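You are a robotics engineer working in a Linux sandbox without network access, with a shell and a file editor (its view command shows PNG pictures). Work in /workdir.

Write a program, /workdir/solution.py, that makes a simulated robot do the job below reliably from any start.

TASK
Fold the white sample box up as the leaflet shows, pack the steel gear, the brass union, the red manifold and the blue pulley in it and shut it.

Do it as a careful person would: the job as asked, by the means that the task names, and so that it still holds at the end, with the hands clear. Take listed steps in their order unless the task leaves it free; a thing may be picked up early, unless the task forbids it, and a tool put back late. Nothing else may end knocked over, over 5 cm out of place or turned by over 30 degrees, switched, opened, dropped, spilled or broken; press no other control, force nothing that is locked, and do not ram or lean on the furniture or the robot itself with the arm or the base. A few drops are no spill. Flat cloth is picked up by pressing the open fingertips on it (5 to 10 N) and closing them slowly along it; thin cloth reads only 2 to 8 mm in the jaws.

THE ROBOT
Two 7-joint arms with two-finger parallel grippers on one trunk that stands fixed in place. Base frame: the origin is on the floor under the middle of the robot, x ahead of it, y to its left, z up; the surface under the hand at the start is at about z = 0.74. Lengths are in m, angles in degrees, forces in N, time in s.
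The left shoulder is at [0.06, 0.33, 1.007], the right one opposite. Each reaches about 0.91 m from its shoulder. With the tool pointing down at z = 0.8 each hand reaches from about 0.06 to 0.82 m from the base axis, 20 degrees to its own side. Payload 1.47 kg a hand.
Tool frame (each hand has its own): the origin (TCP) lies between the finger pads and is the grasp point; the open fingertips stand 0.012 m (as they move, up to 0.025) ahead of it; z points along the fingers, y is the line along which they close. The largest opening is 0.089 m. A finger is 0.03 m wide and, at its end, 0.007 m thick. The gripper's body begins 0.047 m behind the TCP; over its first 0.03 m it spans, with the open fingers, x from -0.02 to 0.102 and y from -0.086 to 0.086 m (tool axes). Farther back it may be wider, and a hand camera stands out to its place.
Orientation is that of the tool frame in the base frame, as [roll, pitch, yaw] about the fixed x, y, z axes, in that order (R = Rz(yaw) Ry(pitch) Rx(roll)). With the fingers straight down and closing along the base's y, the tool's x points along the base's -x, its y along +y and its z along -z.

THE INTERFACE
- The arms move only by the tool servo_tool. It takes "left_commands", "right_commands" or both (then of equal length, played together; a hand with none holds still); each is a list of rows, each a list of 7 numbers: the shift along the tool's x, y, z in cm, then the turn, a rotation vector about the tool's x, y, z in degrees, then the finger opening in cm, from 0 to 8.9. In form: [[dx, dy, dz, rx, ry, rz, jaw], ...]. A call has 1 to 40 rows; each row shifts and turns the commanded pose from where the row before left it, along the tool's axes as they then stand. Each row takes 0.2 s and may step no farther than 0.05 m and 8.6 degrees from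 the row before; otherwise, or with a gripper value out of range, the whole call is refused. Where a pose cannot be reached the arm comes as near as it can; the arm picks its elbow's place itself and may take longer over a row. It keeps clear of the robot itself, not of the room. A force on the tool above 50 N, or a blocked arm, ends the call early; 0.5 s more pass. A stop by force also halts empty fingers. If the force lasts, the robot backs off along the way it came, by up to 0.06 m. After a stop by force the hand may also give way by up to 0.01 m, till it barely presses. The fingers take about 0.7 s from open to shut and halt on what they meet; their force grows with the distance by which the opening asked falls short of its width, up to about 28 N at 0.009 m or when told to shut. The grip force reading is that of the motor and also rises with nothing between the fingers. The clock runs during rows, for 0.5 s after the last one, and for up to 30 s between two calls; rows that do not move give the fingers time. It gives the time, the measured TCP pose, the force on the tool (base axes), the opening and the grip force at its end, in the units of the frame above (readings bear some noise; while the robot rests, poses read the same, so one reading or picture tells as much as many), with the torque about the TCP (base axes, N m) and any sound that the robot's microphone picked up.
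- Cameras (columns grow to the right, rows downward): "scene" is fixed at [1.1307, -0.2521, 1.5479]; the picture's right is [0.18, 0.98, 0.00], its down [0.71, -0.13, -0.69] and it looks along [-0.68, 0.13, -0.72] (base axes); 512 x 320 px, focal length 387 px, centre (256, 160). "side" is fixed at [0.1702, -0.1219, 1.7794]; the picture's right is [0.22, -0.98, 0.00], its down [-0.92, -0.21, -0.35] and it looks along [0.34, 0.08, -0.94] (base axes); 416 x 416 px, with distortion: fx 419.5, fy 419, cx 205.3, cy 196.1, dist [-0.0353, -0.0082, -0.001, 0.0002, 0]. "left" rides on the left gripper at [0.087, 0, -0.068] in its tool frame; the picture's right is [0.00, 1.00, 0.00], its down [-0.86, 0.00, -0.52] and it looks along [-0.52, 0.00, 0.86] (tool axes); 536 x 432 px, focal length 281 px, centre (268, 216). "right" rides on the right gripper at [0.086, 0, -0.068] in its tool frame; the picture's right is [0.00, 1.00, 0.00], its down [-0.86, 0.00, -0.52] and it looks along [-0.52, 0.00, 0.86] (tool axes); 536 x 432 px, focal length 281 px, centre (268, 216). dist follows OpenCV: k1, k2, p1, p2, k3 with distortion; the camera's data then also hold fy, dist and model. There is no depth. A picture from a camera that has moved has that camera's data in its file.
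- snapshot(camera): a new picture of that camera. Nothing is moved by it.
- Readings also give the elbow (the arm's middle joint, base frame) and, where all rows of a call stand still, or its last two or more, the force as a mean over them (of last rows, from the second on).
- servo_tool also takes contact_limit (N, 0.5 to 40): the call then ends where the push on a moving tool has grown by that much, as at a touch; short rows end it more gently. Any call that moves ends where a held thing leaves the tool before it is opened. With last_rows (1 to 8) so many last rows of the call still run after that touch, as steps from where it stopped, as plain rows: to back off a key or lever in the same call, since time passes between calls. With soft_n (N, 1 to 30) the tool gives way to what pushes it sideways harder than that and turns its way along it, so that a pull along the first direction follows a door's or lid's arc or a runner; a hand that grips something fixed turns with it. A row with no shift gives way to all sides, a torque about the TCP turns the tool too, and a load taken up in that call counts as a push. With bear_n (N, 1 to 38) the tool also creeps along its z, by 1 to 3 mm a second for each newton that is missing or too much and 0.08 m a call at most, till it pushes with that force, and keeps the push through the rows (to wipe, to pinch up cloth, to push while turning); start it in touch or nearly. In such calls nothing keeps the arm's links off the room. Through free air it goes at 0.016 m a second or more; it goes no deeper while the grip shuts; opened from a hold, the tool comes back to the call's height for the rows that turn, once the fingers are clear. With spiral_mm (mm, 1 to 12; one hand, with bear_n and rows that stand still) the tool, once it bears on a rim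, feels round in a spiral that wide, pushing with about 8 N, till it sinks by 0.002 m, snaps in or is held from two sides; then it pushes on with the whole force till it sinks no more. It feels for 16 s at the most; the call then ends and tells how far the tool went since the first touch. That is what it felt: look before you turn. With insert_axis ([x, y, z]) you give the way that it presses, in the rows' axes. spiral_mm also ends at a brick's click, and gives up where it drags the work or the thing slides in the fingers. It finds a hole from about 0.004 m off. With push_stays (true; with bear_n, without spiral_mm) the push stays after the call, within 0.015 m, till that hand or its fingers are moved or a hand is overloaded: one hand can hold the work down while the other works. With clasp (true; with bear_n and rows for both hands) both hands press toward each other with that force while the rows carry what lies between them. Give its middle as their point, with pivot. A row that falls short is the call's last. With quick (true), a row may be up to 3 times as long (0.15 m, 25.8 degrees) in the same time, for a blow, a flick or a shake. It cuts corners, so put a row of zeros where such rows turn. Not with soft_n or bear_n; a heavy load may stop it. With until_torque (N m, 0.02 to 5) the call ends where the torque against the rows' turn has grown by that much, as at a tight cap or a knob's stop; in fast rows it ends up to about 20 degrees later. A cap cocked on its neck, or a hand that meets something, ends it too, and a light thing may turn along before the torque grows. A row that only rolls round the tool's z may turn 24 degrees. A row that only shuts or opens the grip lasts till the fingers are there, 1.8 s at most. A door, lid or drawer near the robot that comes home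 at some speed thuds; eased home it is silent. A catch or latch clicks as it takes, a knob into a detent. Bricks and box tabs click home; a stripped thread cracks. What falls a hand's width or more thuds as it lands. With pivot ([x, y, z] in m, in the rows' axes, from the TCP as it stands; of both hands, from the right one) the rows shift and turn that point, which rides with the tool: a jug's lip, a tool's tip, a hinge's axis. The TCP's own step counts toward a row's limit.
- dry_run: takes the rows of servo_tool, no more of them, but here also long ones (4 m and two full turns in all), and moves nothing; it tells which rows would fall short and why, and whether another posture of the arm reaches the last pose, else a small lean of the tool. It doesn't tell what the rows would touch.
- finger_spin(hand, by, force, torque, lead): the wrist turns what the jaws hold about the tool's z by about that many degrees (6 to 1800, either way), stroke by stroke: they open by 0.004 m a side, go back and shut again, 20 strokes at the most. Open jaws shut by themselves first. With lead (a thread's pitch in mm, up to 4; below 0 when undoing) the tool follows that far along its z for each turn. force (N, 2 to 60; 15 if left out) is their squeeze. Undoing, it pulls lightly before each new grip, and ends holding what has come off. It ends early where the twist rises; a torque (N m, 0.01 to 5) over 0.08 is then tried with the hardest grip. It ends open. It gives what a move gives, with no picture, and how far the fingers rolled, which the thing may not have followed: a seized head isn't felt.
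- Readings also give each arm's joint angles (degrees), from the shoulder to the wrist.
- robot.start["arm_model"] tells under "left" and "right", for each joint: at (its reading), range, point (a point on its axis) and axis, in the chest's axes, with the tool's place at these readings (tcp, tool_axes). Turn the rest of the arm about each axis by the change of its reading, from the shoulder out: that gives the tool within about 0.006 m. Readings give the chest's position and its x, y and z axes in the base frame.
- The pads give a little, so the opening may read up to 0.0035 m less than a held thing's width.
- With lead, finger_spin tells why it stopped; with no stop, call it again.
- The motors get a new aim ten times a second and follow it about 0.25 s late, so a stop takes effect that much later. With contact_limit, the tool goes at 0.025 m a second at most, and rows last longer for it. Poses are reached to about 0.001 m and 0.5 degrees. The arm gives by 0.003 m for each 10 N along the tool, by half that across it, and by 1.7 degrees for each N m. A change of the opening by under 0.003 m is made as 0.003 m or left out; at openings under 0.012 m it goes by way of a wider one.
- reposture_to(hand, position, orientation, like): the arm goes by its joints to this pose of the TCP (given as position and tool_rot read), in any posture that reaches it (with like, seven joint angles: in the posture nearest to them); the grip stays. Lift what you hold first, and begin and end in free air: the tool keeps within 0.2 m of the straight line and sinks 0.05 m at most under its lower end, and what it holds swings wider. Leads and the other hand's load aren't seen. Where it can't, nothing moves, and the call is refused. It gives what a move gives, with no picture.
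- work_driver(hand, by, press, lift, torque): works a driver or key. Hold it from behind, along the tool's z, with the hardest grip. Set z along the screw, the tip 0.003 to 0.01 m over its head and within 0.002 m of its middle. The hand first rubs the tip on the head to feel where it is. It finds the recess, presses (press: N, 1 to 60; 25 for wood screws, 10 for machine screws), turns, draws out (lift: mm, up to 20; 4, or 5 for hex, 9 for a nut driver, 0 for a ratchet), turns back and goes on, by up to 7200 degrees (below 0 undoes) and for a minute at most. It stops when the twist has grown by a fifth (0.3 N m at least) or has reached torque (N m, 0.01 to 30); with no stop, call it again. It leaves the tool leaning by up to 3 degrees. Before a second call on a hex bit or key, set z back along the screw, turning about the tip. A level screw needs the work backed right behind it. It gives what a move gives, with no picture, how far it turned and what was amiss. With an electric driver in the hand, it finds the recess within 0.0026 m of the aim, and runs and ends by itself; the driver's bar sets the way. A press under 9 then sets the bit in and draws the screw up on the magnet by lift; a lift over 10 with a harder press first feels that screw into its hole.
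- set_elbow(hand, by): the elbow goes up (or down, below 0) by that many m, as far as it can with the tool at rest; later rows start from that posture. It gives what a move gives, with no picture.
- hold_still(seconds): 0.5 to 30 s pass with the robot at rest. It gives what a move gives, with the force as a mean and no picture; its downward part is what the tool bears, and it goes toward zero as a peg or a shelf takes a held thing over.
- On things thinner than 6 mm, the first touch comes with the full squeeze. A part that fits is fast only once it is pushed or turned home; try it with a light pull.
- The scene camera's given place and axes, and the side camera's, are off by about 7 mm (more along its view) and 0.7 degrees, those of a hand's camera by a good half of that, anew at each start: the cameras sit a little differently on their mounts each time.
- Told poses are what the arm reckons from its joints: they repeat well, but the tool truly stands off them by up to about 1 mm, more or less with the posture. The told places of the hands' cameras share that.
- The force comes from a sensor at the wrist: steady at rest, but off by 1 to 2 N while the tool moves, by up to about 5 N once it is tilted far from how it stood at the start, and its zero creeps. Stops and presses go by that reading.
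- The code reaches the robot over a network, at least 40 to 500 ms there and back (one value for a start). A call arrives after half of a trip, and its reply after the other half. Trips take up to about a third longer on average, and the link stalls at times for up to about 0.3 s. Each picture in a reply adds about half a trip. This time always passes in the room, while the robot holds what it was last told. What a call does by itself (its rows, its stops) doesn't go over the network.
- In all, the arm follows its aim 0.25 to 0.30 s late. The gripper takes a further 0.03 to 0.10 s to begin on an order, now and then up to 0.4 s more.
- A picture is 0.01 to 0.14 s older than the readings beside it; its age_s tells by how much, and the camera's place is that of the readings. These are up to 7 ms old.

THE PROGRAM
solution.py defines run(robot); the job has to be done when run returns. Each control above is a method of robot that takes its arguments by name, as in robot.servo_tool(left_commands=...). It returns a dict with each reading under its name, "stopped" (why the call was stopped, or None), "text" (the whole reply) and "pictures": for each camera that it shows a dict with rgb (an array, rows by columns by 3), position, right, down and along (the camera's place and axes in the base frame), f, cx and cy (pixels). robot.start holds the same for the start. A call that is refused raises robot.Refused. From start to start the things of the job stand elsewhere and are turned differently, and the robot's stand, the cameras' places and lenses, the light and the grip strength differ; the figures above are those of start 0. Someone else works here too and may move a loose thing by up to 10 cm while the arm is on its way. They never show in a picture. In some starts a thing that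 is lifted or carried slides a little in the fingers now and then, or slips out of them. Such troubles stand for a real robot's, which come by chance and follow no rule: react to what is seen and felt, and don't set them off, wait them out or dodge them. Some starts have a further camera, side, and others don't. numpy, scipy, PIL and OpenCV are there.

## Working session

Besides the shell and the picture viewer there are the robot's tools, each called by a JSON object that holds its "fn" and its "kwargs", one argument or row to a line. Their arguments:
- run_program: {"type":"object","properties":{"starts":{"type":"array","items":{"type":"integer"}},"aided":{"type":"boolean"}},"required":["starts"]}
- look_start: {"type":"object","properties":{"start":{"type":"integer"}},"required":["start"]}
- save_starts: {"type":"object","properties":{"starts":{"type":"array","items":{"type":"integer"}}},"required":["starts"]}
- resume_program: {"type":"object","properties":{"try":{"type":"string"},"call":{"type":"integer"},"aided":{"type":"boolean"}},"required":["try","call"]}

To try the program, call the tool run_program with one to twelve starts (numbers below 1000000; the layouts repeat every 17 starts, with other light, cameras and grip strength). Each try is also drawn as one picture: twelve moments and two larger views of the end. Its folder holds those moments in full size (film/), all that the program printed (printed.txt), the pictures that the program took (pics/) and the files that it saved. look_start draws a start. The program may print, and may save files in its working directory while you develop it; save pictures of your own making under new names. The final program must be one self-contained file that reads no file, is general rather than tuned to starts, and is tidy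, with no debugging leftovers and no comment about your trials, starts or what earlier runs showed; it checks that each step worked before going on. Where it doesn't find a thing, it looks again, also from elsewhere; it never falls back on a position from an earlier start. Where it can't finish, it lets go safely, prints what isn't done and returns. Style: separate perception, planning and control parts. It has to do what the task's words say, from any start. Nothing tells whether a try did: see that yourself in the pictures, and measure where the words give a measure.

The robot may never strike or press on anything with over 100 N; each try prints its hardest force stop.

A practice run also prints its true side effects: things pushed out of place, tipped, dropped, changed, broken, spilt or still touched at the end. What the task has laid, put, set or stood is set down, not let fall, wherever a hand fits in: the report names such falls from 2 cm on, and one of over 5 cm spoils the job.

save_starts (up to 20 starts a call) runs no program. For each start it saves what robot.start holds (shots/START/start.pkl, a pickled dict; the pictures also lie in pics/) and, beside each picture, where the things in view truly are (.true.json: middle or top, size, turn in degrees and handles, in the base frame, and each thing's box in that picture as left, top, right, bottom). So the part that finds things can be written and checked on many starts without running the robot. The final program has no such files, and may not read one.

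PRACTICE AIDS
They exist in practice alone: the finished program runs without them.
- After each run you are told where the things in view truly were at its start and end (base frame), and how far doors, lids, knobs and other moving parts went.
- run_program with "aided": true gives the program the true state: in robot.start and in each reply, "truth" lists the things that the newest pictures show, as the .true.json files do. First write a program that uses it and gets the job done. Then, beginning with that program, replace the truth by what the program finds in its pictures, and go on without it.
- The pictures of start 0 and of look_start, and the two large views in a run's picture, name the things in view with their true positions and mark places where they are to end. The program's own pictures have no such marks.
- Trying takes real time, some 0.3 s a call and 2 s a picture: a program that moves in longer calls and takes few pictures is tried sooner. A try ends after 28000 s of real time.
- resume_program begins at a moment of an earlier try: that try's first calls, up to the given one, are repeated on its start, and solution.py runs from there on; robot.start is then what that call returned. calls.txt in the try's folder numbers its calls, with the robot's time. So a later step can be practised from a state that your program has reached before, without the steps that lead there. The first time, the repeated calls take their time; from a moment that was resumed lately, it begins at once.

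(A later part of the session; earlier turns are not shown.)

```bash
cd /workdir; cat src/0_geometry.py src/2_planning.py
```

```text
"""Folds the sample box as its leaflet shows, packs the four parts and shuts it.

The file has five parts: geometry (frames, the hand and the box's cutting
pattern), perception, planning, control, and the job that ties them together.
Lengths are in metres, angles in degrees and forces in newtons.
"""
import re
from collections import namedtuple

import cv2
import numpy as np
from scipy.spatial.transform import Rotation


class Trouble(Exception):
    """A step did not go as planned."""


# =============================================================================
# Geometry
# =============================================================================

X, Y, Z = np.eye(3)
HANDS = ('left', 'right')
OWN_SIDE = {'left': 1, 'right': -1}
TABLE_HEIGHT = 0.74
WIDEST = 0.089
CAMERA_ON_TOOL = np.array([0.087, 0.0, -0.068])

Pose = namedtuple('Pose', 'p R jaw')
# How a hand is held: its orientation, its opening and the point that does the
# work, given in tool axes from the middle of the fingertips.
Stance = namedtuple('Stance', 'R jaw at', defaults=(0.0, (0.0, 0.0, 0.0)))


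def vec(*values):
    return np.array(values, float)


def sin(angle):
    return np.sin(np.radians(angle))


def cos(angle):
    return np.cos(np.radians(angle))


def bearing(v):
    return np.degrees(np.arctan2(v[1], v[0]))


def level(angle):
    """The level unit vector with that bearing."""
    return vec(cos(angle), sin(angle), 0)


def turn(axis, angle):
    """The rotation about a unit axis."""
    return cv2.Rodrigues(np.asarray(axis, float) * np.radians(angle))[0]


def turn_between(R0, R1):
    """The rotation vector from R0 to R1, in R0's axes and in degrees."""
    return Rotation.from_matrix(R0.T @ R1).as_rotvec(degrees=True)


def tool(heading, toward=0.0, tilt=0.0):
    """Fingers down, the camera on the side `heading`, the wrist leaning `toward` by `tilt`."""
    return turn(level(toward + 90), tilt) @ turn(Z, heading) @ turn(X, 180)


def heading_and_lean(R):
    """Undoes `tool`: the heading, and the lean as a level vector toward the wrist, in degrees."""
    toward = bearing(-R[:, 2])
    tilt = np.degrees(np.arccos(np.clip(-R[2, 2], -1, 1)))
    return bearing(turn(level(toward + 90), -tilt) @ R[:, 0]), tilt * level(toward)


def nearest(angle, to):
    """The same direction as `angle`, within half a turn of `to`."""
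    return to + (angle - to + 180) % 360 - 180


def pad(heading, outward, tilt, jaw):
    """The stance in which the outer finger's pad works on a panel, leaning outward."""
    R = tool(heading, bearing(outward), tilt)
    return Stance(R, jaw, (0.0, np.sign(R[:, 1] @ outward) * jaw / 2, 0.0))


def raised(pose, height):
    return pose._replace(p=pose.p + Z * height)


def tip_depth(jaw):
    """How far the fingertips stand ahead of the TCP at that opening."""
    return np.sqrt(0.055 ** 2 - (jaw / 2 - 0.009) ** 2) - 0.0299


def finger_blocks(jaw):
    """Blocks (lowest corner, highest corner) round both fingers, in tool axes."""
    tip, half = tip_depth(jaw), jaw / 2
    blocks = []
    for inner, outer, ahead, behind in ((0, 0.009, 0, 0.02), (0, 0.013, 0.02, 0.04),
                                        (0, 0.028, 0.04, 0.05), (-half, 0.041, 0.05, 0.075)):
        for side in (1, -1):
            low, high = sorted((side * (half + inner), side * (half + outer)))
            blocks.append((vec(-0.016, low, tip - behind), vec(0.016, high, tip - ahead)))
    return blocks


def hand_blocks(jaw):
    """The fingers, the gripper's body, its motor, the camera and the wrist."""
    return finger_blocks(jaw) + [
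        (vec(-0.022, -0.052, -0.150), vec(0.038, 0.052, -0.045)),
        (vec(-0.056, -0.025, -0.125), vec(-0.022, 0.025, -0.080)),
        (vec(0.038, -0.022, -0.100), vec(0.102, 0.022, -0.060)),
        (vec(-0.050, -0.050, -0.300), vec(0.050, 0.050, -0.150))]


def corners(low, high):
    return np.array([(x, y, z) for x in (low[0], high[0]) for y in (low[1], high[1])
                     for z in (low[2], high[2])])


class Frame:
    """A level frame on the table top."""

    def __init__(self, x, y, yaw, z=TABLE_HEIGHT):
        self.origin, self.yaw, self.R = vec(x, y, z), yaw, turn(Z, yaw)

    def moved(self, dx=0.0, dy=0.0, dyaw=0.0):
        x, y, z = self.origin
        return Frame(x + dx, y + dy, self.yaw + dyaw, z)

    def point(self, local):
        return self.origin + np.asarray(local, float) @ self.R.T

    def local(self, point):
        return (np.asarray(point, float) - self.origin) @ self.R

    def pose(self, local, stance):
        """The TCP pose that puts the stance's working point on a point of this frame."""
        R = self.R @ stance.R
        return Pose(self.point(local) - R @ (stance.at + Z * tip_depth(stance.jaw)), R, stance.jaw)


# The cutting pattern lies in the box's frame: the origin is under the middle of
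# the bottom, y runs toward the lid and x toward the side far from the robot.
CARD = 0.003
Panel = namedtuple('Panel', 'parent hinge outward length outline')
SIDES = {1: 'far', -1: 'near'}
ENDS = {1: 'back', -1: 'front'}


def cutting_pattern():
    """Every panel by name, parents first. A panel folds up about its hinge."""
    panels = {}

    def add(name, parent, outward, hinge_at, length, outline):
        hinge = outward * hinge_at + Z * CARD / 2
        panels[name] = Panel(parent, hinge, outward, length, np.array(outline, float))

    def both_ways(*half):
        return list(half) + [(-x, y) for x, y in reversed(half)]

    add('bottom', None, Y, 0.0, 0.0, both_ways((0.0915, -0.0965), (0.0915, 0.0967)))
    add('front wall', 'bottom', -Y, 0.0965, 0.0511, both_ways((0.0925, -0.0965), (0.0925, -0.1476)))
    add('wall top', 'front wall', -Y, 0.1476, 0.0067, both_ways((0.0885, -0.1476), (0.0885, -0.1543)))
    add('inner wall', 'wall top', -Y, 0.1543, 0.0487, both_ways(
        (0.0888, -0.1543), (0.086, -0.2028), (0.067, -0.2028), (0.067, -0.2058), (0.034, -0.2058),
        (0.034, -0.2028)))
    add('back wall', 'bottom', Y, 0.0967, 0.0507, both_ways((0.091, 0.0967), (0.091, 0.1474)))
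    add('lid', 'back wall', Y, 0.1474, 0.183, both_ways((0.0875, 0.1474), (0.0875, 0.3304)))
    add('flap', 'lid', Y, 0.3304, 0.044, both_ways((0.0825, 0.3304), (0.0705, 0.3743)))
    side = vec((0.0915, -0.0932), (0.1425, -0.0932), (0.1425, 0.0932), (0.0915, 0.0932))
    ear = vec((0.0945, 0.0932), (0.1405, 0.0932), (0.1405, 0.133), (0.1305, 0.1525), (0.0945, 0.1525))
    wing = vec((0.0875, 0.1545), (0.097, 0.157), (0.1128, 0.171), (0.1215, 0.185), (0.13, 0.202),
               (0.13, 0.308), (0.0875, 0.3248))
    for sx, which in SIDES.items():
        add(f'{which} side', 'bottom', sx * X, 0.0915, 0.051, side * (sx, 1))
        add(f'{which} wing', 'lid', sx * X, 0.087, 0.043, wing * (sx, 1))
        for sy, end in ENDS.items():
            add(f'{which} {end} ear', f'{which} side', sy * Y, 0.0932, 0.059, ear * (sx, sy))
    return panels


PANELS = cutting_pattern()


def along_outline(outline, spacing):
    """Points along a closed outline, and the outward normal at each, in space."""
    following = np.roll(outline, -1, axis=0)
    sense = np.sign(np.sum(outline[:, 0] * following[:, 1] - outline[:, 1] * following[:, 0]))
    points, normals = [], []
    for a, b in zip(outline, following):
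        length = np.linalg.norm(b - a)
        count = int(round(length / spacing))
        for k in range(count):
            points.append((*(a + (b - a) * (k + 0.5) / count), 0.0))
            normals.append(sense * vec(b[1] - a[1], a[0] - b[0], 0) / length)
    return np.array(points), np.array(normals)


RIMS = {name: along_outline(panel.outline, 0.006) for name, panel in PANELS.items()}


# Once its tabs are home, the front wall holds all of these panels square.
LOCKED = dict.fromkeys(('front wall', 'wall top', 'inner wall', 'far side', 'near side', 'far front ear',
                        'near front ear'), 90.0)


class Box:
    """Where the box lies and how far each panel is folded."""

    def __init__(self, frame, angles=None):
        self.frame = frame
        self.angles = dict(dict.fromkeys(PANELS, 0.0), **(angles or {}))

    def placed(self, frame):
        return Box(frame, self.angles)

    def folded(self, angles):
        return Box(self.frame, dict(self.angles, **angles))

    def is_locked(self):
        return LOCKED.items() <= self.angles.items()

    def placements(self):
        """For each panel the rotation and shift from the cutting pattern to the base frame."""
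        found = {None: (self.frame.R, self.frame.origin)}
        for name, panel in PANELS.items():
            R, shift = found[panel.parent]
            fold = turn((panel.outward[1], -panel.outward[0], 0), self.angles[name])
            found[name] = (R @ fold, shift + R @ (panel.hinge - fold @ panel.hinge))
        del found[None]
        return found

    def rim(self):
        """Points along the edges of all panels, in the base frame."""
        return np.vstack([(RIMS[name][0] + Z * CARD / 2) @ R.T + shift
                          for name, (R, shift) in self.placements().items()])


def upright(radius, *heights):
    return np.array([level(a) * radius + Z * z for a in range(0, 360, 20) for z in heights])


def lying(radius, length, sides, height):
    return np.array([(x, radius * cos(a), height + radius * sin(a))
                     for a in np.arange(sides) * 360 / sides for x in (-length / 2, length / 2)])


# Each part as it lies: length, width and height, whether it is round, the convex
# pieces that show its colour, and its place in the box.
Kind = namedtuple('Kind', 'size is_round pieces place')
KINDS = {
    'steel gear': Kind(vec(0.047, 0.047, 0.016), True, [upright(0.0225, 0.013, 0.016)], (0.036, 0.033)),
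    'brass union': Kind(vec(0.052, 0.025, 0.022), False,
                        [lying(0.0125, 0.025, 6, 0.011), lying(0.006, 0.052, 12, 0.011)], (-0.036, -0.035)),
    'red manifold': Kind(vec(0.060, 0.030, 0.018), False,
                         [corners((-0.03, -0.015, 0), (0.03, 0.015, 0.018))], (0.036, -0.035)),
    'blue pulley': Kind(vec(0.045, 0.045, 0.018), True, [upright(0.0225, 0, 0.018)], (-0.036, 0.033))}


# =============================================================================
# Planning
# =============================================================================

class Chain:
    """One arm's joints, to foresee what it can reach and where its elbow will go."""

    def __init__(self, hand, model, chest):
        self.side = OWN_SIDE[hand]
        self.start, self.limits = np.array(model['at']), np.array(model['range'])
        self.points, self.tcp = model['point'] + chest, model['tcp'] + chest
        self.axes = model['axis'] / np.linalg.norm(model['axis'], axis=1, keepdims=True)
        self.R = Rotation.from_matrix(np.transpose(model['tool_axes'])).as_matrix()
        self.shoulder = self.points[0]

    def forward(self, joints):
        """Each joint's point and axis, and the TCP's position and orientation."""
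        R, shift, points, axes = np.eye(3), np.zeros(3), [], []
        for point, axis, change in zip(self.points, self.axes, joints - self.start):
            points.append(R @ point + shift)
            axes.append(R @ axis)
            R = R @ turn(axis, change)
            shift = points[-1] - R @ point
        return np.array(points), np.array(axes), R @ self.tcp + shift, R @ self.R

    def jacobian(self, joints):
        points, axes, p, R = self.forward(joints)
        return np.vstack([np.cross(axes, p - points).T, axes.T]), p, R

    def step(self, joints, pose):
        """The least joint motion toward a pose, which is what the servo makes."""
        jacobian, p, R = self.jacobian(joints)
        error = np.concatenate([pose.p - p, cv2.Rodrigues(pose.R @ R.T)[0][:, 0]])
        return joints + np.degrees(jacobian.T @ np.linalg.solve(jacobian @ jacobian.T + 1e-4 * np.eye(6), error))

    def swivels(self, joints):
        """The postures with the same tool pose, the elbow swung round in steps to either side."""
        pose = Pose(*self.forward(joints)[2:], 0.0)
        idle = np.linalg.svd(self.jacobian(joints)[0])[2][-1]
        found = [joints]
        for way in (idle, -idle):
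            posture, elbow, count = joints, self.elbow(joints), 0
            for _ in range(70):
                onward = np.linalg.svd(self.jacobian(posture)[0])[2][-1]
                way = onward * np.sign(onward @ way)
                posture = self.step(posture + 4 * way, pose)
                if count == 8 or self.slack(posture) < min(3, self.slack(joints)):
                    break
                if np.linalg.norm(self.elbow(posture) - elbow) > 0.025:
                    found.append(posture)
                    elbow, count = self.elbow(posture), count + 1
        return found

    def elbow(self, joints):
        return self.forward(joints)[0][3]

    def outermost(self, joints):
        """How far the elbow and the bulge of the forearm stand out to the arm's own side."""
        points, axes, _, _ = self.forward(joints)
        elbow, wrist = self.side * points[[3, 4], 1]
        return max(max(elbow, (elbow + wrist) / 2) + 0.09 * abs(axes[3, 1]) + 0.05, wrist + 0.09)

    def follow(self, joints, poses):
        """The postures that the servo goes through along these poses."""
        postures = []
        for pose in poses:
            joints = self.step(joints, pose)
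            postures.append(joints)
        return postures

    def slack(self, joints):
        """Degrees left to the nearest joint limit."""
        return min(np.min(joints - self.limits[:, 0]), np.min(self.limits[:, 1] - joints))

    def stretch(self, pose):
        """How much farther the wrist would have to go than it comfortably does."""
        return np.linalg.norm(pose.p - 0.247 * pose.R[:, 2] - self.shoulder) - 0.705

    def posture_for(self, joints, poses, bound):
        """The posture to begin these poses in: elbow high, within `bound` sideways, joints off their limits."""
        allowed = max(bound, self.outermost(joints))

        def cost(start):
            postures = [start] + self.follow(start, poses)
            spans = [self.outermost(posture) for posture in postures]
            beyond = max(max(spans) - allowed, max(spans[-3:]) - bound, 0)
            cramped = max(10 - min(self.slack(posture) for posture in postures), 0)
            return 10 * beyond + 0.01 * cramped - self.elbow(postures[-1])[2] - 0.02 * (start is joints)
        return min(self.swivels(joints), key=cost)

    def route(self, start, heading, goals):
        """Poses from `start` through the goals, turning the way round that the wrist can."""
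        poses = []
        for goal in goals:
            lean = heading_and_lean(start.R)[1]
            goal_heading, goal_lean = heading_and_lean(goal.R)
            goal_heading = nearest(goal_heading, bearing(goal.p - self.shoulder))
            angle = abs(goal_heading - heading) + np.linalg.norm(goal_lean - lean)
            count = int(max(np.linalg.norm(goal.p - start.p) / 0.035, angle / 7.5)) + 1
            for t in np.arange(1, count + 1) / count:
                leaning = lean + t * (goal_lean - lean)
                R = tool(heading + t * (goal_heading - heading), bearing(leaning), np.linalg.norm(leaning))
                poses.append(Pose(start.p + t * (goal.p - start.p), R, goal.jaw))
            start, heading = goal, goal_heading
        return poses

    def heading(self, joints):
        """The tool's heading, counted as far round as the wrist is wound."""
        _, _, p, R = self.forward(joints)
        return nearest(heading_and_lean(R)[0], bearing(p - self.shoulder) + self.side * joints[6])


# ----- Where to fold ----------------------------------------------------------

# How a panel is creased: which hand folds it with what heading, where along the
# hinge it pries and pushes, and where and how the other hand holds the box down.
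Crease = namedtuple('Crease', 'folder heading pry_at push_at holder hold_at hold_stance')
CREASES = {'flap': Crease('left', 0, 0 * X, 0 * X, 'right', vec(0, 0.215, 0), Stance(tool(0, -90, 25))),
           'inner wall': Crease('right', 0, 0 * X, 0 * X, 'left', vec(0, 0.05, 0), Stance(tool(90, 90, 22)))}
for _sign, _which in SIDES.items():
    CREASES[f'{_which} side'] = Crease('right', -90, 0.02 * Y, -0.03 * Y, 'left', vec(-0.03 * _sign, 0.03, 0),
                                       Stance(tool(90, 90 + 20 * _sign, 25)))
    CREASES[f'{_which} wing'] = Crease('left', 90, 0.25 * Y, 0.28 * Y, 'right', vec(-0.03 * _sign, 0.215, 0),
                                       Stance(tool(90 + 90 * _sign, -90 - 20 * _sign, 25)))


def rectangle(half_width, front, back):
    outline = vec((half_width, front), (half_width, back), (-half_width, back), (-half_width, front))
    return along_outline(outline, 0.01)[0]


def in_the_way(part, frame):
    """Whether the part lies where the blank or a fingertip goes when the box is folded there."""
    x, y, _ = frame.local(part.frame.origin)
    zones = ((0.175, -0.18), (0.1, -0.215), (0.03, -0.245))
    distance = min(np.hypot(max(abs(x) - half_width, 0), max(front - y, y - 0.42, 0)) for half_width, front in zones)
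    return distance < np.linalg.norm(KINDS[part.name].size[:2]) / 2


def choose_spot(table, parts, chains, ground):
    """Where to fold: the bottom on the table, room before the leaflet, everything within reach.

    The near side had better not end flush with the table's edge, which would catch the prying finger.
    """
    room, support = rectangle(0.19, -0.19, 0.39), rectangle(0.085, -0.2, 0.37)
    reaches = []
    for name, crease in CREASES.items():
        panel = PANELS[name]
        edge = panel.hinge + panel.outward * (panel.length + 0.01)
        reaches += [(crease.holder, crease.hold_at, crease.hold_stance),
                    (crease.folder, edge + crease.pry_at, pad(crease.heading, panel.outward, 8, 0.05))]

    def cost(frame):
        faults = (max(0.005 - table.room(frame.point(room)).min(), 0)
                  + max(0.012 - table.inside(frame.point(support)).min(), 0)
                  + max(max(chains[hand].stretch(frame.pose(*where)) for hand, *where in reaches), 0))
        x, y, _ = frame.origin
        is_flush = -0.012 < table.inside(frame.point((-0.1425, 0.02, 0))) < 0.026
        return (100 * faults + 0.03 * is_flush + 0.02 * sum(in_the_way(part, frame) for part in parts)
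                + 2 * abs(x - 0.47) + 0.5 * abs(y - 0.03) + 0.003 * abs(frame.yaw))
    return min((Frame(x, y, yaw, ground) for x in np.arange(0.37, 0.56, 0.005)
                for y in np.arange(-0.02, 0.09, 0.02) for yaw in range(-15, 16, 5)), key=cost)


def slide_path(start, goal, count):
    """Frames from one to the other, turning about the middle of the blank."""
    middle = vec(0, 0.085, 0)
    frames = []
    for t in np.arange(count + 1) / count:
        yaw = start.yaw + t * (goal.yaw - start.yaw)
        x, y, z = start.point(middle) + t * (goal.point(middle) - start.point(middle)) - turn(Z, yaw) @ middle
        frames.append(Frame(x, y, yaw, z))
    return frames


def beyond(start, goal):
    """Where to drag to so as to reach the goal, since the blank lags behind the fingers."""
    lag = np.clip(0.25 * (goal.origin - start.origin), -0.008, 0.008)
    return goal.moved(*lag[:2], np.clip(0.4 * (goal.yaw - start.yaw), -3, 3))


def swept(part, box, spot):
    """Whether the blank would push the part on its way to the spot."""
    gaps = [np.linalg.norm(box.placed(frame).rim()[:, :2] - part.frame.origin[:2], axis=1).min()
            for frame in slide_path(box.frame, spot, 12)]
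    return min(gaps) < min(KINDS[part.name].size[0] / 2 + 0.008, gaps[0] - 0.004)


# ----- Grasps -----------------------------------------------------------------

# A grasp in the base frame, with the opening to come down with. A plain one can go straight into the box.
Grasp = namedtuple('Grasp', 'pose opening is_plain')
TIP_HEIGHT = 0.004
HAND_HEIGHT = 0.085
GATE = -0.155  # how far before the box's middle a carried part has to be over its walls


def obstacles(table, box, parts):
    """Points on everything that the hand must not touch."""
    rim = box.rim()
    points = [table.tall_points, rim[rim[:, 2] > box.frame.origin[2] + 0.006]]
    for part in parts:
        (length, width, height), is_round = KINDS[part.name][:2]
        top = upright(width / 2, 0) if is_round else rectangle(length / 2, -width / 2, width / 2)
        points.append(part.frame.point(top + Z * (height - 0.005)))
    return np.vstack(points)


def clearance(pose, points, table):
    """How far the right hand stays from the points, and from a wall just beyond the table's end."""
    local = (points - pose.p) @ pose.R
    blocks = hand_blocks(pose.jaw)
    to_points = min(np.linalg.norm(np.maximum(np.maximum(low - local, local - high), 0), axis=1).min(initial=1)
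                    for low, high in blocks)
    to_wall = min((corners(*block) @ pose.R[1]).min() for block in blocks) + pose.p[1] - table.ends['right'] + 0.01
    return min(to_points, to_wall)


def grasps_for(part, points, table, chain):
    """The ways for the right hand to take the part, the best first."""
    length, width, height = KINDS[part.name].size
    if KINDS[part.name].is_round:
        ways = [(heading, width) for heading in range(-165, 181, 15)]
    else:
        ways = [(part.frame.yaw + angle, length if angle % 180 else width) for angle in (0, 90, 180, 270)]
    outward = bearing(part.frame.origin - chain.shoulder)
    rated = []
    for heading, jaw in ways:
        for tilt in (0, 15, -15, 30):
            R = tool(heading, heading + 180, tilt)
            tip = part.frame.origin + Z * (TIP_HEIGHT + 0.015 * sin(abs(tilt))) + level(heading) * 0.02 * sin(tilt)
            pose = Pose(tip - R[:, 2] * tip_depth(jaw), R, jaw)
            stretch = chain.stretch(pose._replace(p=pose.p + Z * HAND_HEIGHT))
            wound = abs(nearest(heading, outward) - outward)
            for margin in (0.026, 0.014):
                opening = min(jaw + margin, WIDEST)
                free = min(clearance(pose._replace(jaw=opening), points, table), 0.008)
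                is_plain = jaw == width and abs(tilt) < 20
                cost = (400 * (0.008 - free) + 200 * max(stretch, -0.43 - stretch, 0) + 0.1 * max(wound - 140, 0)
                        + 0.002 * wound + 0.03 * abs(tilt) + 30 * (0.026 - margin) + 0.8 * (not is_plain))
                rated.append((cost, Grasp(pose, opening, is_plain)))
    return [grasp for _, grasp in sorted(rated, key=lambda item: item[0])]


def choose_parking(part, grasp, others, points, table, chain, spot):
    """A free place within easy reach, out of the way of the folding: the shift that takes the part there."""
    def cost(shift):
        parked = part._replace(frame=part.frame.moved(*shift[:2]))
        place, pose = parked.frame.origin, grasp.pose._replace(p=grasp.pose.p + shift, jaw=grasp.opening)
        apart = min((np.linalg.norm(other.frame.origin - place) for other in others), default=1)
        reach = np.linalg.norm(place[:2] - chain.shoulder[:2])
        return (100 * max(0.01 - clearance(pose, points, table), 0) + 100 * max(chain.stretch(pose), 0)
                + 20 * max(0.1 - apart, 0) + 10 * max(0.07 - table.inside(place), 0)
                + 10 * max(0.12 - table.room(place), 0) + 10 * max(0.34 - reach, reach - 0.62, 0)
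                + 10 * max(table.ends['right'] + 0.1 - place[1], 0)
                + 10 * in_the_way(parked, spot.moved(dy=-0.025)) + np.linalg.norm(shift))
    places = [vec(x, y, 0) for x in np.arange(0.3, 0.75, 0.025) for y in np.arange(-0.55, -0.15, 0.025)]
    return min((place - part.frame.origin * (1, 1, 0) for place in places if table.inside(place) > 0.04), key=cost)


def carry_height(pose, box):
    """How high a part is carried at that place: just over the other parts, or over the box's walls."""
    return 0.068 if box.is_locked() and box.frame.local(pose.p)[1] > GATE else 0.033


def carry_way(lifted, goal, box):
    """From a lifted part to above its goal, staying low till just before the box."""
    over = raised(goal, carry_height(goal, box))
    if over.p[2] < lifted.p[2] + 0.02:
        return [raised(over, max(lifted.p[2] - over.p[2], 0))]
    gate = over._replace(p=over.p + box.frame.R[:, 1] * (GATE - box.frame.local(over.p)[1]))
    return [raised(gate, lifted.p[2] - gate.p[2]), gate, over]


def packing_pose(name, grasp, frame):
    """The pose that stands the grasped part on its place in the box."""
    swing = turn(Z, frame.yaw - heading_and_lean(grasp.pose.R)[0])
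    R = swing @ grasp.pose.R
    tilt = np.degrees(np.arcsin(R[2, 0]))
    tip = frame.point((*KINDS[name].place, CARD)) + Z * (TIP_HEIGHT + 0.015 * sin(abs(tilt)))
    return Pose(tip + frame.R[:, 0] * 0.02 * sin(tilt) - R[:, 2] * tip_depth(grasp.pose.jaw), R, grasp.pose.jaw)
```

```bash
cd /workdir; cat src/3_control.py
```

```text
# =============================================================================
# Control
# =============================================================================

class Slipped(Trouble):
    """What the hand carried has left the fingers."""


class Arms:
    """Moves both hands to poses in the base frame and reads what they feel."""

    GIVE = vec(0.00055, 0.00055, 0.0004)  # metres that a hand gives way per newton

    def __init__(self, robot):
        self.robot, self.state = robot, robot.start
        chest = np.array(self.state['chest position'])
        self.chains = {hand: Chain(hand, self.state['arm_model'][hand], chest) for hand in HANDS}
        self.aim = {hand: self.pose(hand) for hand in HANDS}
        self.bounds = dict.fromkeys(HANDS, 0.45)
        self.pressing, self.carrying, self.clicks = set(), False, 0

    def pose(self, hand):
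        R = Rotation.from_euler('xyz', self.state[f'{hand}_tool_rot'], degrees=True).as_matrix()
        return Pose(np.array(self.state[f'{hand}_position']), R, np.clip(self.state[f'{hand}_width'], 0, WIDEST))

    def tip(self, hand, at=(0, 0, 0)):
        p, R, jaw = self.pose(hand)
        return p + R @ (at + Z * tip_depth(jaw))

    def force(self, hand):
        return np.array(self.state[f'{hand}_ft_force'])

    def joints(self, hand):
        return np.array(self.state[f'{hand}_joint angles'])

    def note(self, reply):
        self.state = reply
        self.clicks += str(reply.get('heard', '')).count('click')

    def take_measured(self, *hands):
        """Counts further moves from where these hands are."""
        for hand in hands:
            self.aim[hand] = self.pose(hand)._replace(jaw=self.aim[hand].jaw)

    def subdivide(self, goals, step):
        """Equally long lists of poses through the goals, fine enough for one row each."""
        paths = {hand: [self.aim[hand]] for hand in goals}
        for k in range(max(len(poses) for poses in goals.values())):
            legs = {hand: (paths[hand][-1], poses[min(k, len(poses) - 1)]) for hand, poses in goals.items()}
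            count = int(max(max(np.linalg.norm(b.p - a.p) / step, np.linalg.norm(turn_between(a.R, b.R)) / 8)
                            for a, b in legs.values())) + 1
            for hand, (a, b) in legs.items():
                swing = turn_between(a.R, b.R)
                paths[hand] += [Pose(a.p + t * (b.p - a.p), a.R @ turn(swing, t), a.jaw + t * (b.jaw - a.jaw))
                                for t in np.arange(1, count + 1) / count]
        return {hand: path[1:] for hand, path in paths.items()}

    def rows(self, hand, poses):
        rows = []
        for pose in poses:
            p, R, _ = self.aim[hand]
            row = [*(100 * (pose.p - p) @ R), *turn_between(R, pose.R), 100 * np.clip(pose.jaw, 0, WIDEST)]
            rows.append([round(float(value), 5) for value in row])
            self.aim[hand] = pose
        return rows

    def move(self, goals, step=0.04, rest=0, resumes=3, **options):
        """Takes each hand through its list of poses. Tells whether a contact limit ended the move."""
        paths = {hand: path + path[-1:] * rest for hand, path in self.subdivide(goals, step).items()}
        for first in range(0, len(next(iter(paths.values()))), 40):
            commands = {f'{hand}_commands': self.rows(hand, path[first:first + 40]) for hand, path in paths.items()}
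            self.note(self.robot.servo_tool(**commands, **options))
            stop = self.state['stopped']
            if not stop:
                continue
            self.take_measured(*paths)
            if 'held thing' in stop and self.carrying:
                raise Slipped('the part slipped out of the fingers')
            if 'held thing' in stop and resumes:
                row = re.search(r'row (\d+)', stop)
                done = first + (int(row.group(1)) - 1 if row else 0)
                remaining = {hand: path[min(done, len(path) - 1):] for hand, path in paths.items()}
                return self.move(remaining, step * 1.01, 0, resumes - 1, **options)
            if 'contact_limit' in options and 'changed' in stop:
                return True
            raise Trouble(stop)
        return False

    def shift(self, hand, by, **options):
        return self.move({hand: [self.aim[hand]._replace(p=self.aim[hand].p + by)]}, **options)

    def grip(self, hand, jaw):
        self.move({hand: [self.aim[hand]._replace(jaw=jaw)]})

    def wait(self, seconds):
        self.note(self.robot.hold_still(seconds=seconds))

    def travel(self, goals, sink=0.0, rest=0):
        """Moves through free air, first swinging an elbow aside if the way, or sinking after it, calls for that."""
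        routes = {}
        for hand, poses in goals.items():
            chain, joints = self.chains[hand], self.joints(hand)
            route = routes[hand] = chain.route(self.aim[hand], chain.heading(joints), poses)
            ahead = route[1::2] + [raised(route[-1], -sink * t) for t in (0, 0.5, 1)]
            posture = chain.posture_for(joints, ahead, self.bounds[hand])
            if posture is not joints and not self.carrying:
                self.reposture(hand, posture)
        self.move(routes, step=0.02 if self.carrying else 0.04, rest=rest)
        for hand in goals:
            if np.linalg.norm(self.pose(hand).p - self.aim[hand].p) > 0.015:
                self.wait(1)
                missed = np.linalg.norm(self.pose(hand).p - self.aim[hand].p)
                self.take_measured(hand)
                if missed > 0.015:
                    raise Trouble(f'the {hand} hand does not get to its place')

    def reposture(self, hand, joints):
        p, R, _ = self.aim[hand]
        try:
            self.note(self.robot.reposture_to(
                hand=hand, position=p.tolist(), like=joints.tolist(),
                orientation=Rotation.from_matrix(R).as_euler('xyz', degrees=True).tolist()))
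        except self.robot.Refused:
            return
        if self.state['stopped']:
            self.take_measured(hand)
            raise Trouble(self.state['stopped'])

    def touch(self, hand, depth, limit=3):
        """Lowers the hand till it meets something. Tells whether it did."""
        return self.shift(hand, -Z * depth, contact_limit=limit)

    def bear(self, forces, rounds=2):
        """Sets the force that each of these hands feels, by way of its give."""
        for _ in range(rounds):
            shifts = {hand: np.clip((self.force(hand) - force) * self.GIVE, -0.008, 0.008)
                      for hand, force in forces.items()}
            self.move({hand: [self.aim[hand]._replace(p=self.aim[hand].p + by)] for hand, by in shifts.items()}, rest=1)

    def hold_down(self, hand, depth, force, brace=0 * Z):
        """Presses on what lies under the hand, braced sideways, and keeps pressing."""
        if not self.touch(hand, depth):
            raise Trouble(f'the {hand} hand finds nothing to hold down')
        self.pressing.add(hand)
        down = (-Z @ self.aim[hand].R).tolist()
        by = 0 * Z
        for _ in range(3 if brace.any() else 2):
            self.shift(hand, by, step=0.004, rest=6, bear_n=force, insert_axis=down, push_stays=True)
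            by = np.clip((self.force(hand) + brace) * self.GIVE, -0.006, 0.006) * (1, 1, 0)

    def let_go(self, hand, height):
        """Takes a pressing hand off without dragging what is under it."""
        self.pressing.discard(hand)
        here = self.pose(hand)._replace(R=self.aim[hand].R, jaw=self.aim[hand].jaw)
        self.move({hand: [raised(here, 0.002), raised(here, height)]}, rest=2)
        self.take_measured(hand)

    def withdraw(self, ceiling):
        """Lifts both hands straight up to that height, the pressing one last."""
        for hand in sorted(HANDS, key=lambda hand: hand in self.pressing):
            height = ceiling - self.tip(hand)[2]
            if hand in self.pressing:
                self.let_go(hand, max(height, 0.02))
            elif height > 0:
                self.shift(hand, Z * height, rest=2)
                self.take_measured(hand)


def up_from(outward, angle):
    """Along a panel that is folded up by the angle, and across it toward its inner face."""
    return outward * cos(angle) + Z * sin(angle), Z * cos(angle) - outward * sin(angle)


class Folder:
    """The two-handed moves that fold the box. Points and stances are given in the box's frame."""

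    HOVER = 0.1

    def __init__(self, arms, box, table):
        self.arms, self.box, self.frame, self.table = arms, box, box.frame, table

    def poses(self, points, stance):
        return [self.frame.pose(point, stance) for point in points]

    def go(self, hand, points, stance, **options):
        return self.arms.move({hand: self.poses(points, stance)}, **options)

    def tip(self, hand, stance):
        return self.frame.local(self.arms.tip(hand, stance.at))

    def force(self, hand):
        return self.arms.force(hand) @ self.frame.R

    def shift(self, hand, by, **options):
        return self.arms.shift(hand, self.frame.R @ by, **options)

    def hover(self, **places):
        """Brings hands over their places, each by way of its own end of the box."""
        def way(hand, point, stance, aside):
            over = vec(point[0], point[1], self.HOVER + 0.02)
            return self.poses([over + Y * aside * OWN_SIDE[hand], over - Z * 0.02], stance)
        ways = {hand: way(hand, *place, 0.11) for hand, place in places.items()}
        self.arms.travel({hand: poses[:1] for hand, poses in ways.items()})
        self.arms.travel({hand: poses[1:] for hand, poses in ways.items()}, sink=self.HOVER, rest=1)

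    def part_hands(self):
        """Takes hands that are over the box apart, each toward its own end."""
        self.arms.move({hand: [aim._replace(p=aim.p + self.frame.R @ Y * 0.11 * OWN_SIDE[hand] + Z * 0.02)]
                        for hand, aim in self.arms.aim.items()})

    def hold(self, hand, point, stance, force, brace=0 * Z):
        self.go(hand, [point + Z * 0.016], stance)
        self.arms.hold_down(hand, 0.024, force, self.frame.R @ brace)

    # ----- The flat blank -----

    DRAG = {'right': (vec(0, -0.03, 0), Stance(tool(-90), WIDEST)),
            'left': (vec(0, 0.24, 0), Stance(tool(90), WIDEST))}

    def drag(self, goal):
        """Slides the blank to the goal under both hands."""
        arms = self.arms
        arms.move({hand: self.poses([point + Z * 0.014], stance) for hand, (point, stance) in self.DRAG.items()})
        for hand in HANDS:
            if not arms.touch(hand, 0.022):
                raise Trouble('the blank is not felt under the fingers')
        arms.bear(dict.fromkeys(HANDS, 9 * Z))
        goal, paths = beyond(self.frame, goal), {}
        for hand, (p, R, jaw) in arms.aim.items():
            paths[hand] = [Pose(frame.point(self.frame.local(p)), frame.R @ self.frame.R.T @ R, jaw)
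                           for frame in slide_path(self.frame, goal, 6)[1:]]
        arms.move(paths, step=0.009, rest=1)
        arms.bear(dict.fromkeys(HANDS, 9 * Z), rounds=1)
        arms.move({hand: [raised(aim, 0.08)] for hand, aim in arms.aim.items()})

    # ----- Creasing one panel -----

    PRIES = ((11, 0), (9, 0.0007), (14, -0.0007), (11, -0.0012))  # push and change of height, try after try

    def pry(self, name, hinge, length, attempt):
        """Lifts a flat panel by pressing a pad on its cut edge and swinging that edge up."""
        crease, outward = CREASES[name], PANELS[name].outward
        hand, stance = crease.folder, pad(crease.heading, outward, 8, 0.05)
        push, leeway = self.PRIES[attempt % len(self.PRIES)]
        hinge = hinge + crease.pry_at
        outside = (hinge + outward * (length + 0.009)) * (1, 1, 0)
        self.go(hand, [outside + Z * 0.008], stance)
        table_beyond = self.table.inside(self.frame.point(hinge + outward * length))
        if table_beyond > 0.022 and self.arms.touch(hand, 0.011, limit=2):
            hinge[2], preload = self.tip(hand, stance)[2], Z * (0.002 - leeway)
        else:
            hinge[2], preload = (0.0008 if table_beyond > -0.008 else -0.002) + leeway, 0 * Z
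        self.go(hand, [outside + Z * hinge[2] - preload, hinge + outward * (length - 0.004) - preload], stance,
                step=0.004, rest=1)
        for _ in range(4):
            force = self.force(hand)
            missing = push - force @ outward
            if abs(missing) < 2:
                break
            ease = np.clip(force[2] + 0.5, -2, 5) * 0.0004 * (missing < 4)
            self.shift(hand, Z * ease - outward * np.clip(missing * 0.0007, -0.003, 0.005), step=0.004, rest=1)
        edge = self.tip(hand, stance)
        hinge = vec(*(edge - outward * length)[:2], hinge[2])
        p, R, jaw = self.arms.aim[hand]
        aimed = self.frame.local(p + R @ (stance.at + Z * tip_depth(jaw))) - hinge
        radius, aside = aimed @ outward, aimed - outward * (aimed @ outward)
        lifted = 0
        for angle in (8, 18, 32, 46, 58):
            self.go(hand, [hinge + aside + radius * up_from(outward, angle)[0]], stance, step=0.004, rest=1)
            arm = self.tip(hand, stance) - hinge
            arm = outward * (arm @ outward) + Z * arm[2]
            load = self.force(hand) @ arm / np.linalg.norm(arm)
            if load < 3:
                break
            radius -= np.clip((push - load) * 0.0007, -0.003, 0.008)
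            lifted = angle
        edge = self.tip(hand, stance)
        self.go(hand, [edge + Z * 0.012, vec(*(edge + 0.01 * outward)[:2], 0.065)], stance)
        if lifted < 32:
            raise Trouble(f'the pad slid off the edge of the {name}')

    def overfold(self, name, start, top, seconds):
        """Pushes a panel that stands at `start` over to `top` and keeps it there, so that its crease sets."""
        crease, panel = CREASES[name], PANELS[name]
        hand, outward, hinge = crease.folder, panel.outward, panel.hinge + crease.push_at
        wide = pad(crease.heading, outward, 12, 0.05)
        narrow = pad(crease.heading, outward, 12, 0.025) if top > 125 else wide

        def pushing(angle):
            along, inward = up_from(outward, angle)
            if angle < 80:
                tip = hinge + panel.length * along + 0.01 * wide.R[:, 2] - 0.003 * outward
            else:
                tip = hinge + (panel.length - (0.007 if angle > 125 else 0.011)) * along
            return self.frame.pose(tip - CARD / 2 * inward, wide if angle < 80 else narrow)

        first = max(start - 10, 15)
        behind = pushing(first)
        behind = behind._replace(p=behind.p + self.frame.R @ outward * 0.014 - Z * 0.001)
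        self.arms.move({hand: [raised(behind, 0.065 - panel.length * sin(first) + 0.01), behind]})
        angles = [*np.arange(first, top - 4, 11), top + 5 * (top > 125)]
        self.arms.move({hand: [pushing(angle) for angle in angles]}, step=0.01, rest=2)
        for _ in range(6):
            arm = self.tip(hand, narrow) - hinge
            angle = np.degrees(np.arctan2(arm[2], arm @ outward) + CARD / 2 / panel.length)
            if angle > top - 1 or np.linalg.norm(self.force(hand)) > 32:
                break
            self.shift(hand, 0.002 * up_from(outward, angle)[1], rest=3)
        if seconds:
            self.arms.wait(seconds)
        back = [pushing(angle) for angle in np.arange(top - 8, 0.55 * top - 10, -14)]
        self.arms.move({hand: back + [raised(back[-1], 0.06)]})

    def crease(self, name, top, seconds, attempt):
        """Holds the box down and folds one panel: pried up first if it lies flat."""
        crease, panel, start = CREASES[name], PANELS[name], self.box.angles[name]
        self.hold(crease.holder, crease.hold_at, crease.hold_stance, 34, 7 * panel.outward)
        if start < 15:
            self.pry(name, panel.hinge, panel.length, attempt)
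        self.overfold(name, start, top, seconds)
        self.arms.let_go(crease.holder, self.HOVER)
        self.part_hands()

    def crease_places(self, name):
        crease, panel = CREASES[name], PANELS[name]
        edge = panel.hinge + crease.pry_at + panel.outward * (panel.length + 0.009)
        return {crease.holder: (crease.hold_at, crease.hold_stance),
                crease.folder: (edge, pad(crease.heading, panel.outward, 8, 0.05))}

    # ----- The ears -----

    @staticmethod
    def behind_ear(sx, sy, angle, gap=0.0):
        """Where shut fingers touch an ear that is turned in by the angle."""
        along, outer = vec(-sx * sin(angle), sy * cos(angle), 0), vec(sx * cos(angle), sy * sin(angle), 0)
        finger = abs(outer[0]) * (0.0125 if angle < 90 else 0.011) + abs(outer[1]) * 0.015
        radius = 0.038 if 40 <= angle <= 130 else 0.044
        return vec(sx * 0.092, sy * 0.0932, 0.016) + radius * along + (CARD / 2 + finger + gap) * outer

    def ear_places(self, sx, sy):
        sweeper, holder = ('left', 'right') if sy > 0 else ('right', 'left')
        return {holder: (vec(0, -0.04 * sy, 0), Stance(tool(-90 * sy, -90 * sy, 22))),
                sweeper: (self.behind_ear(sx, sy, -45, 0.012), Stance(tool(90 * sy)))}

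    def sweep_ears(self, sides, sy, top):
        """Sweeps the ears at one end far into the box, so that they spring back to square."""
        (holder, held), (sweeper, (_, stance)) = self.ear_places(sides[0], sy).items()
        self.hold(holder, *held, 15)
        for sx in sides:
            start = self.behind_ear(sx, sy, -45, 0.012)
            self.arms.travel({sweeper: self.poses([start + Z * 0.08], stance)}, sink=0.08)
            self.go(sweeper, [start], stance)
            self.go(sweeper, [self.behind_ear(sx, sy, a) for a in (*range(-45, top, 15), top)], stance,
                    step=0.01, rest=1)
            self.go(sweeper, [self.behind_ear(sx, sy, a) for a in range(top, top - 86, -17)], stance, step=0.01)
            self.shift(sweeper, Z * 0.08)
        self.arms.let_go(holder, self.HOVER)
        self.part_hands()

    # ----- The front wall -----

    @staticmethod
    def on_inner_wall(wall, roll, radius):
        """A point on the inner wall's outer face, the front wall at `wall` and the two bent by `roll`."""
        along, inward = up_from(-Y, wall + roll)
        return PANELS['front wall'].hinge + 0.0545 * up_from(-Y, wall)[0] + radius * along - CARD / 2 * inward

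    def lift_front(self):
        """Raises the front wall and the pried-up inner wall to about half way."""
        self.go('right', [vec(0, -0.213, 0.06), vec(0, -0.213, 0.0035)], pad(0, -Y, 20, 0.05))
        poses = []
        for wall in (0, 8, 18, 30, 45, 60, 72):
            stance = pad(0, -Y, 20 - max(wall - 40, 0) / 2, 0.05)
            poses.append(self.frame.pose(self.on_inner_wall(wall, 26, 0.052) + 0.014 * stance.R[:, 2], stance))
        self.arms.move({'right': poses}, step=0.006, rest=1)
        edge = self.on_inner_wall(45, 20, 0.052)
        self.go('right', [edge + 0.012 * stance.R[:, 2], edge + vec(0, -0.005, 0.025)], stance)

    def roll_front(self):
        """Pushes the front wall upright and its inner wall over till that lies level."""
        stance = Stance(tool(0), 0.0, (0, -0.006, 0))
        self.go('right', [vec(0, -0.199, 0.11), vec(0, -0.199, 0.045)], stance)
        self.go('right', [self.on_inner_wall(a, 30, 0.052) + vec(0, -0.007, -0.021) for a in (40, 55)], stance,
                step=0.01)
        path = [(75, 35), (90, 35), (92, 45), (92, 60), (92, 75), (92, 90)]
        self.go('right', [self.on_inner_wall(*angles, 0.032) for angles in path], stance, step=0.006, rest=1)
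        self.arms.move({'right': [self.astride(-12, 0.032, -0.108)]}, step=0.003, rest=2)
        self.arms.move({'right': [self.astride(5, 0.036, -0.103)]}, step=0.004, rest=1)

    def raise_front(self, wall):
        """Pushes a front wall whose inner wall is rolled over already upright again."""
        stance, poses = pad(0, -Y, 30, 0.05), []
        for angle in np.linspace(wall - 12, 90, 8):
            along, inward = up_from(-Y, angle)
            tip = 0.054 * along + 0.012 * stance.R[:, 2] if angle < 60 else 0.042 * along
            poses.append(self.frame.pose(PANELS['front wall'].hinge + tip - CARD / 2 * inward, stance))
        self.arms.move({'right': [raised(poses[0], 0.07)] + poses}, step=0.008, rest=1)

    def astride(self, angle, radius, behind):
        """Jaws across the upright front wall: one pad at `behind`, one on the inner wall as it points down."""
        tip = vec(0, -0.0898, 0.0526) + radius * up_from(Y, -angle)[0] + CARD / 2 * up_from(Y, -angle)[1]
        jaw = tip[1] - behind
        return self.frame.pose(tip, Stance(tool(0), jaw, (0, -jaw / 2, 0)))

    def tuck_front(self):
        """Folds the inner wall down and squeezes it against the front wall."""
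        arms = self.arms
        for angle, radius in ((20, 0.036), (35, 0.04), (45, 0.045), (57, 0.046), (62, 0.051)):
            arms.move({'right': [self.astride(angle, radius, -0.0985)]}, step=0.004, rest=1)
            if np.linalg.norm(arms.force('right')) > 18:
                raise Trouble('the inner wall does not go down')
        height = 0.007
        for jaw in (0.027, 0.022, 0.017, 0.013, 0.0) + (0.022, 0.0) * 4:
            self.go('right', [vec(0, -0.0985 + max(jaw, 0.009) / 2, height)], Stance(tool(0), jaw), step=0.002,
                    rest=2 if jaw else 8)
            is_tucked = arms.pose('right').jaw < 0.012
            if is_tucked and not jaw:
                break
            height += np.clip(self.force('right')[2] + 2, -2, 6) * 0.0004
        self.go('right', [vec(0, -0.0932, height)], Stance(tool(0), 0.04), rest=2)
        self.shift('right', Z * 0.08)
        if not is_tucked:
            raise Trouble('the inner wall is not squeezed home')

    def press_tabs(self, x):
        """Presses on the top of the front wall, which sends the tabs into their slots."""
        self.go('right', [vec(x, -0.088, 0.09), vec(x, -0.088, 0.062)], Stance(tool(0)))
        if self.arms.touch('right', 0.015):
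            for force in (8, 16, 24, 30):
                self.arms.bear({'right': force * Z}, rounds=1)
        self.arms.let_go('right', 0.05)

    def lock_front(self, attempt):
        crease, angles = CREASES['inner wall'], self.box.angles
        wall, roll = angles['front wall'], angles['wall top'] + angles['inner wall']
        self.hold(crease.holder, crease.hold_at, crease.hold_stance, 34, -5 * Y)
        if wall + roll < 12:
            self.pry('inner wall', vec(0, -0.151, 0), 0.052, attempt)
        if wall < 20:
            self.lift_front()
        if roll < 80:
            self.roll_front()
        else:
            self.raise_front(wall)
        self.tuck_front()
        for x in (0, 0.05, -0.05):
            self.press_tabs(x)
            if self.arms.clicks >= 2:
                break
        self.arms.let_go(crease.holder, self.HOVER)
        self.part_hands()

    # ----- The lid -----

    IN_TRAY = (vec(0, 0.02, 0), Stance(tool(0, -90, 20)))
    ON_FRONT_WALL = (vec(0, -0.093, 0.048), Stance(tool(-90, -90, 15)))
    LID_PUSHER = Stance(tool(90, 90, 25), 0.0, (-0.015, 0, 0))

    @staticmethod
    def on_lid(wall, lid, radius):
        """A point in the lid's plane, the back wall at `wall` and the lid bent on by `lid`."""
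        back = PANELS['back wall']
        return back.hinge + back.length * up_from(Y, wall)[0] + radius * up_from(Y, wall + lid)[0]

    def on_flap(self, wall, lid, flap, jaw, radius=0.021, pull=0.0):
        """The point and stance of jaws round the flap."""
        tip = self.on_lid(wall, lid, 0.184 + pull) + radius * up_from(Y, wall + lid + flap)[0]
        return tip, Stance(tool(0, -90, wall + lid + flap - 90), jaw)

    def lift_lid(self, top):
        """Creases the back wall by lifting the lid at its flap, pulled taut so that its own crease stays straight."""
        wall, lid, flap = (self.box.angles[name] for name in ('back wall', 'lid', 'flap'))

        def way(walls, lid, *grip, **pull):
            return [self.frame.pose(*self.on_flap(angle, lid, flap + 3, *grip, **pull)) for angle in walls]

        self.hold('right', *self.IN_TRAY, 32, -4 * Y)
        self.arms.move({'left': way([wall], lid, 0.03, 0.08) + way([wall], lid, 0.03)})
        self.arms.move({'left': way([wall], lid, 0.0)}, rest=3)
        if self.arms.pose('left').jaw > CARD / 3:
            self.arms.move({'left': way(np.linspace(wall + lid, top, 9), 0, 0.0, pull=0.005)}, step=0.012, rest=1)
            wall, lid = 0.48 * top, 0
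            self.arms.move({'left': way(np.linspace(top, wall, 5), lid, 0.0)}, step=0.012, rest=1)
        self.arms.move({'left': way([wall], lid, 0.04) + way([wall], lid, 0.04, 0.09)})
        self.arms.let_go('right', self.HOVER)

    def push_lid(self, path, step=0.015):
        """Pushes the lid from outside through these (back wall, lid, radius) settings."""
        points = []
        for wall, lid, radius in path:
            point = self.on_lid(wall, lid, radius) - CARD / 2 * up_from(Y, wall + lid)[1]
            points.append(point + 0.025 * self.LID_PUSHER.R[:, 2] * (wall + lid < 60))
        self.go('left', points, self.LID_PUSHER, step=step, rest=1)

    def swing_lid_up(self):
        """Raises the back wall from under the lid, the right hand holding the box."""
        self.hold('right', *self.ON_FRONT_WALL, 15)
        self.go('left', [vec(0, 0.39, 0.12), vec(0, 0.365, 0.02)], self.LID_PUSHER)
        self.push_lid([(10, 0, 0.183), (15, 4, 0.183), (20, 8, 0.183), (28, 12, 0.183), (36, 14, 0.183),
                       (44, 15, 0.18), (54, 15, 0.16), (64, 15, 0.15), (74, 15, 0.14), (84, 15, 0.135),
                       (90, 20, 0.13), (90, 32, 0.13)])
        self.arms.let_go('right', 0.02)

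    def shut_lid(self):
        """Brings the lid down, steers its flap behind the front wall and presses it home."""
        tucker = Stance(tool(-90, -90, 15), 0.0, (-0.015, 0, 0))
        self.go('right', [vec(0, -0.14, 0.087)], tucker)
        self.push_lid([(90, lid, 0.13) for lid in (40, 48, 56, 62, 66)], step=0.01)
        points = []
        for flap in range(50, 101, 10):
            along, inward = up_from(Y, 158 + flap)
            points.append(self.on_lid(90, 68, 0.183) + 0.044 * along - CARD / 2 * inward + 0.012 * tucker.R[:, 2])
        self.go('right', points + [vec(0, -0.0835, 0.066)], tucker, step=0.005, rest=1)
        self.push_lid([(90, lid, 0.13) for lid in (70, 73, 76, 79)], step=0.004)
        self.go('right', [vec(0, -0.14, 0.08)], tucker)
        for lid in (82, 84, 86, 87, 88, 89, 90, 91):
            self.push_lid([(90, lid, 0.13)], step=0.004)
            if self.force('left')[2] > 10:
                break
        self.shift('left', Z * 0.015, rest=1)
        self.shift('left', vec(0, 0.05, 0.1))
```

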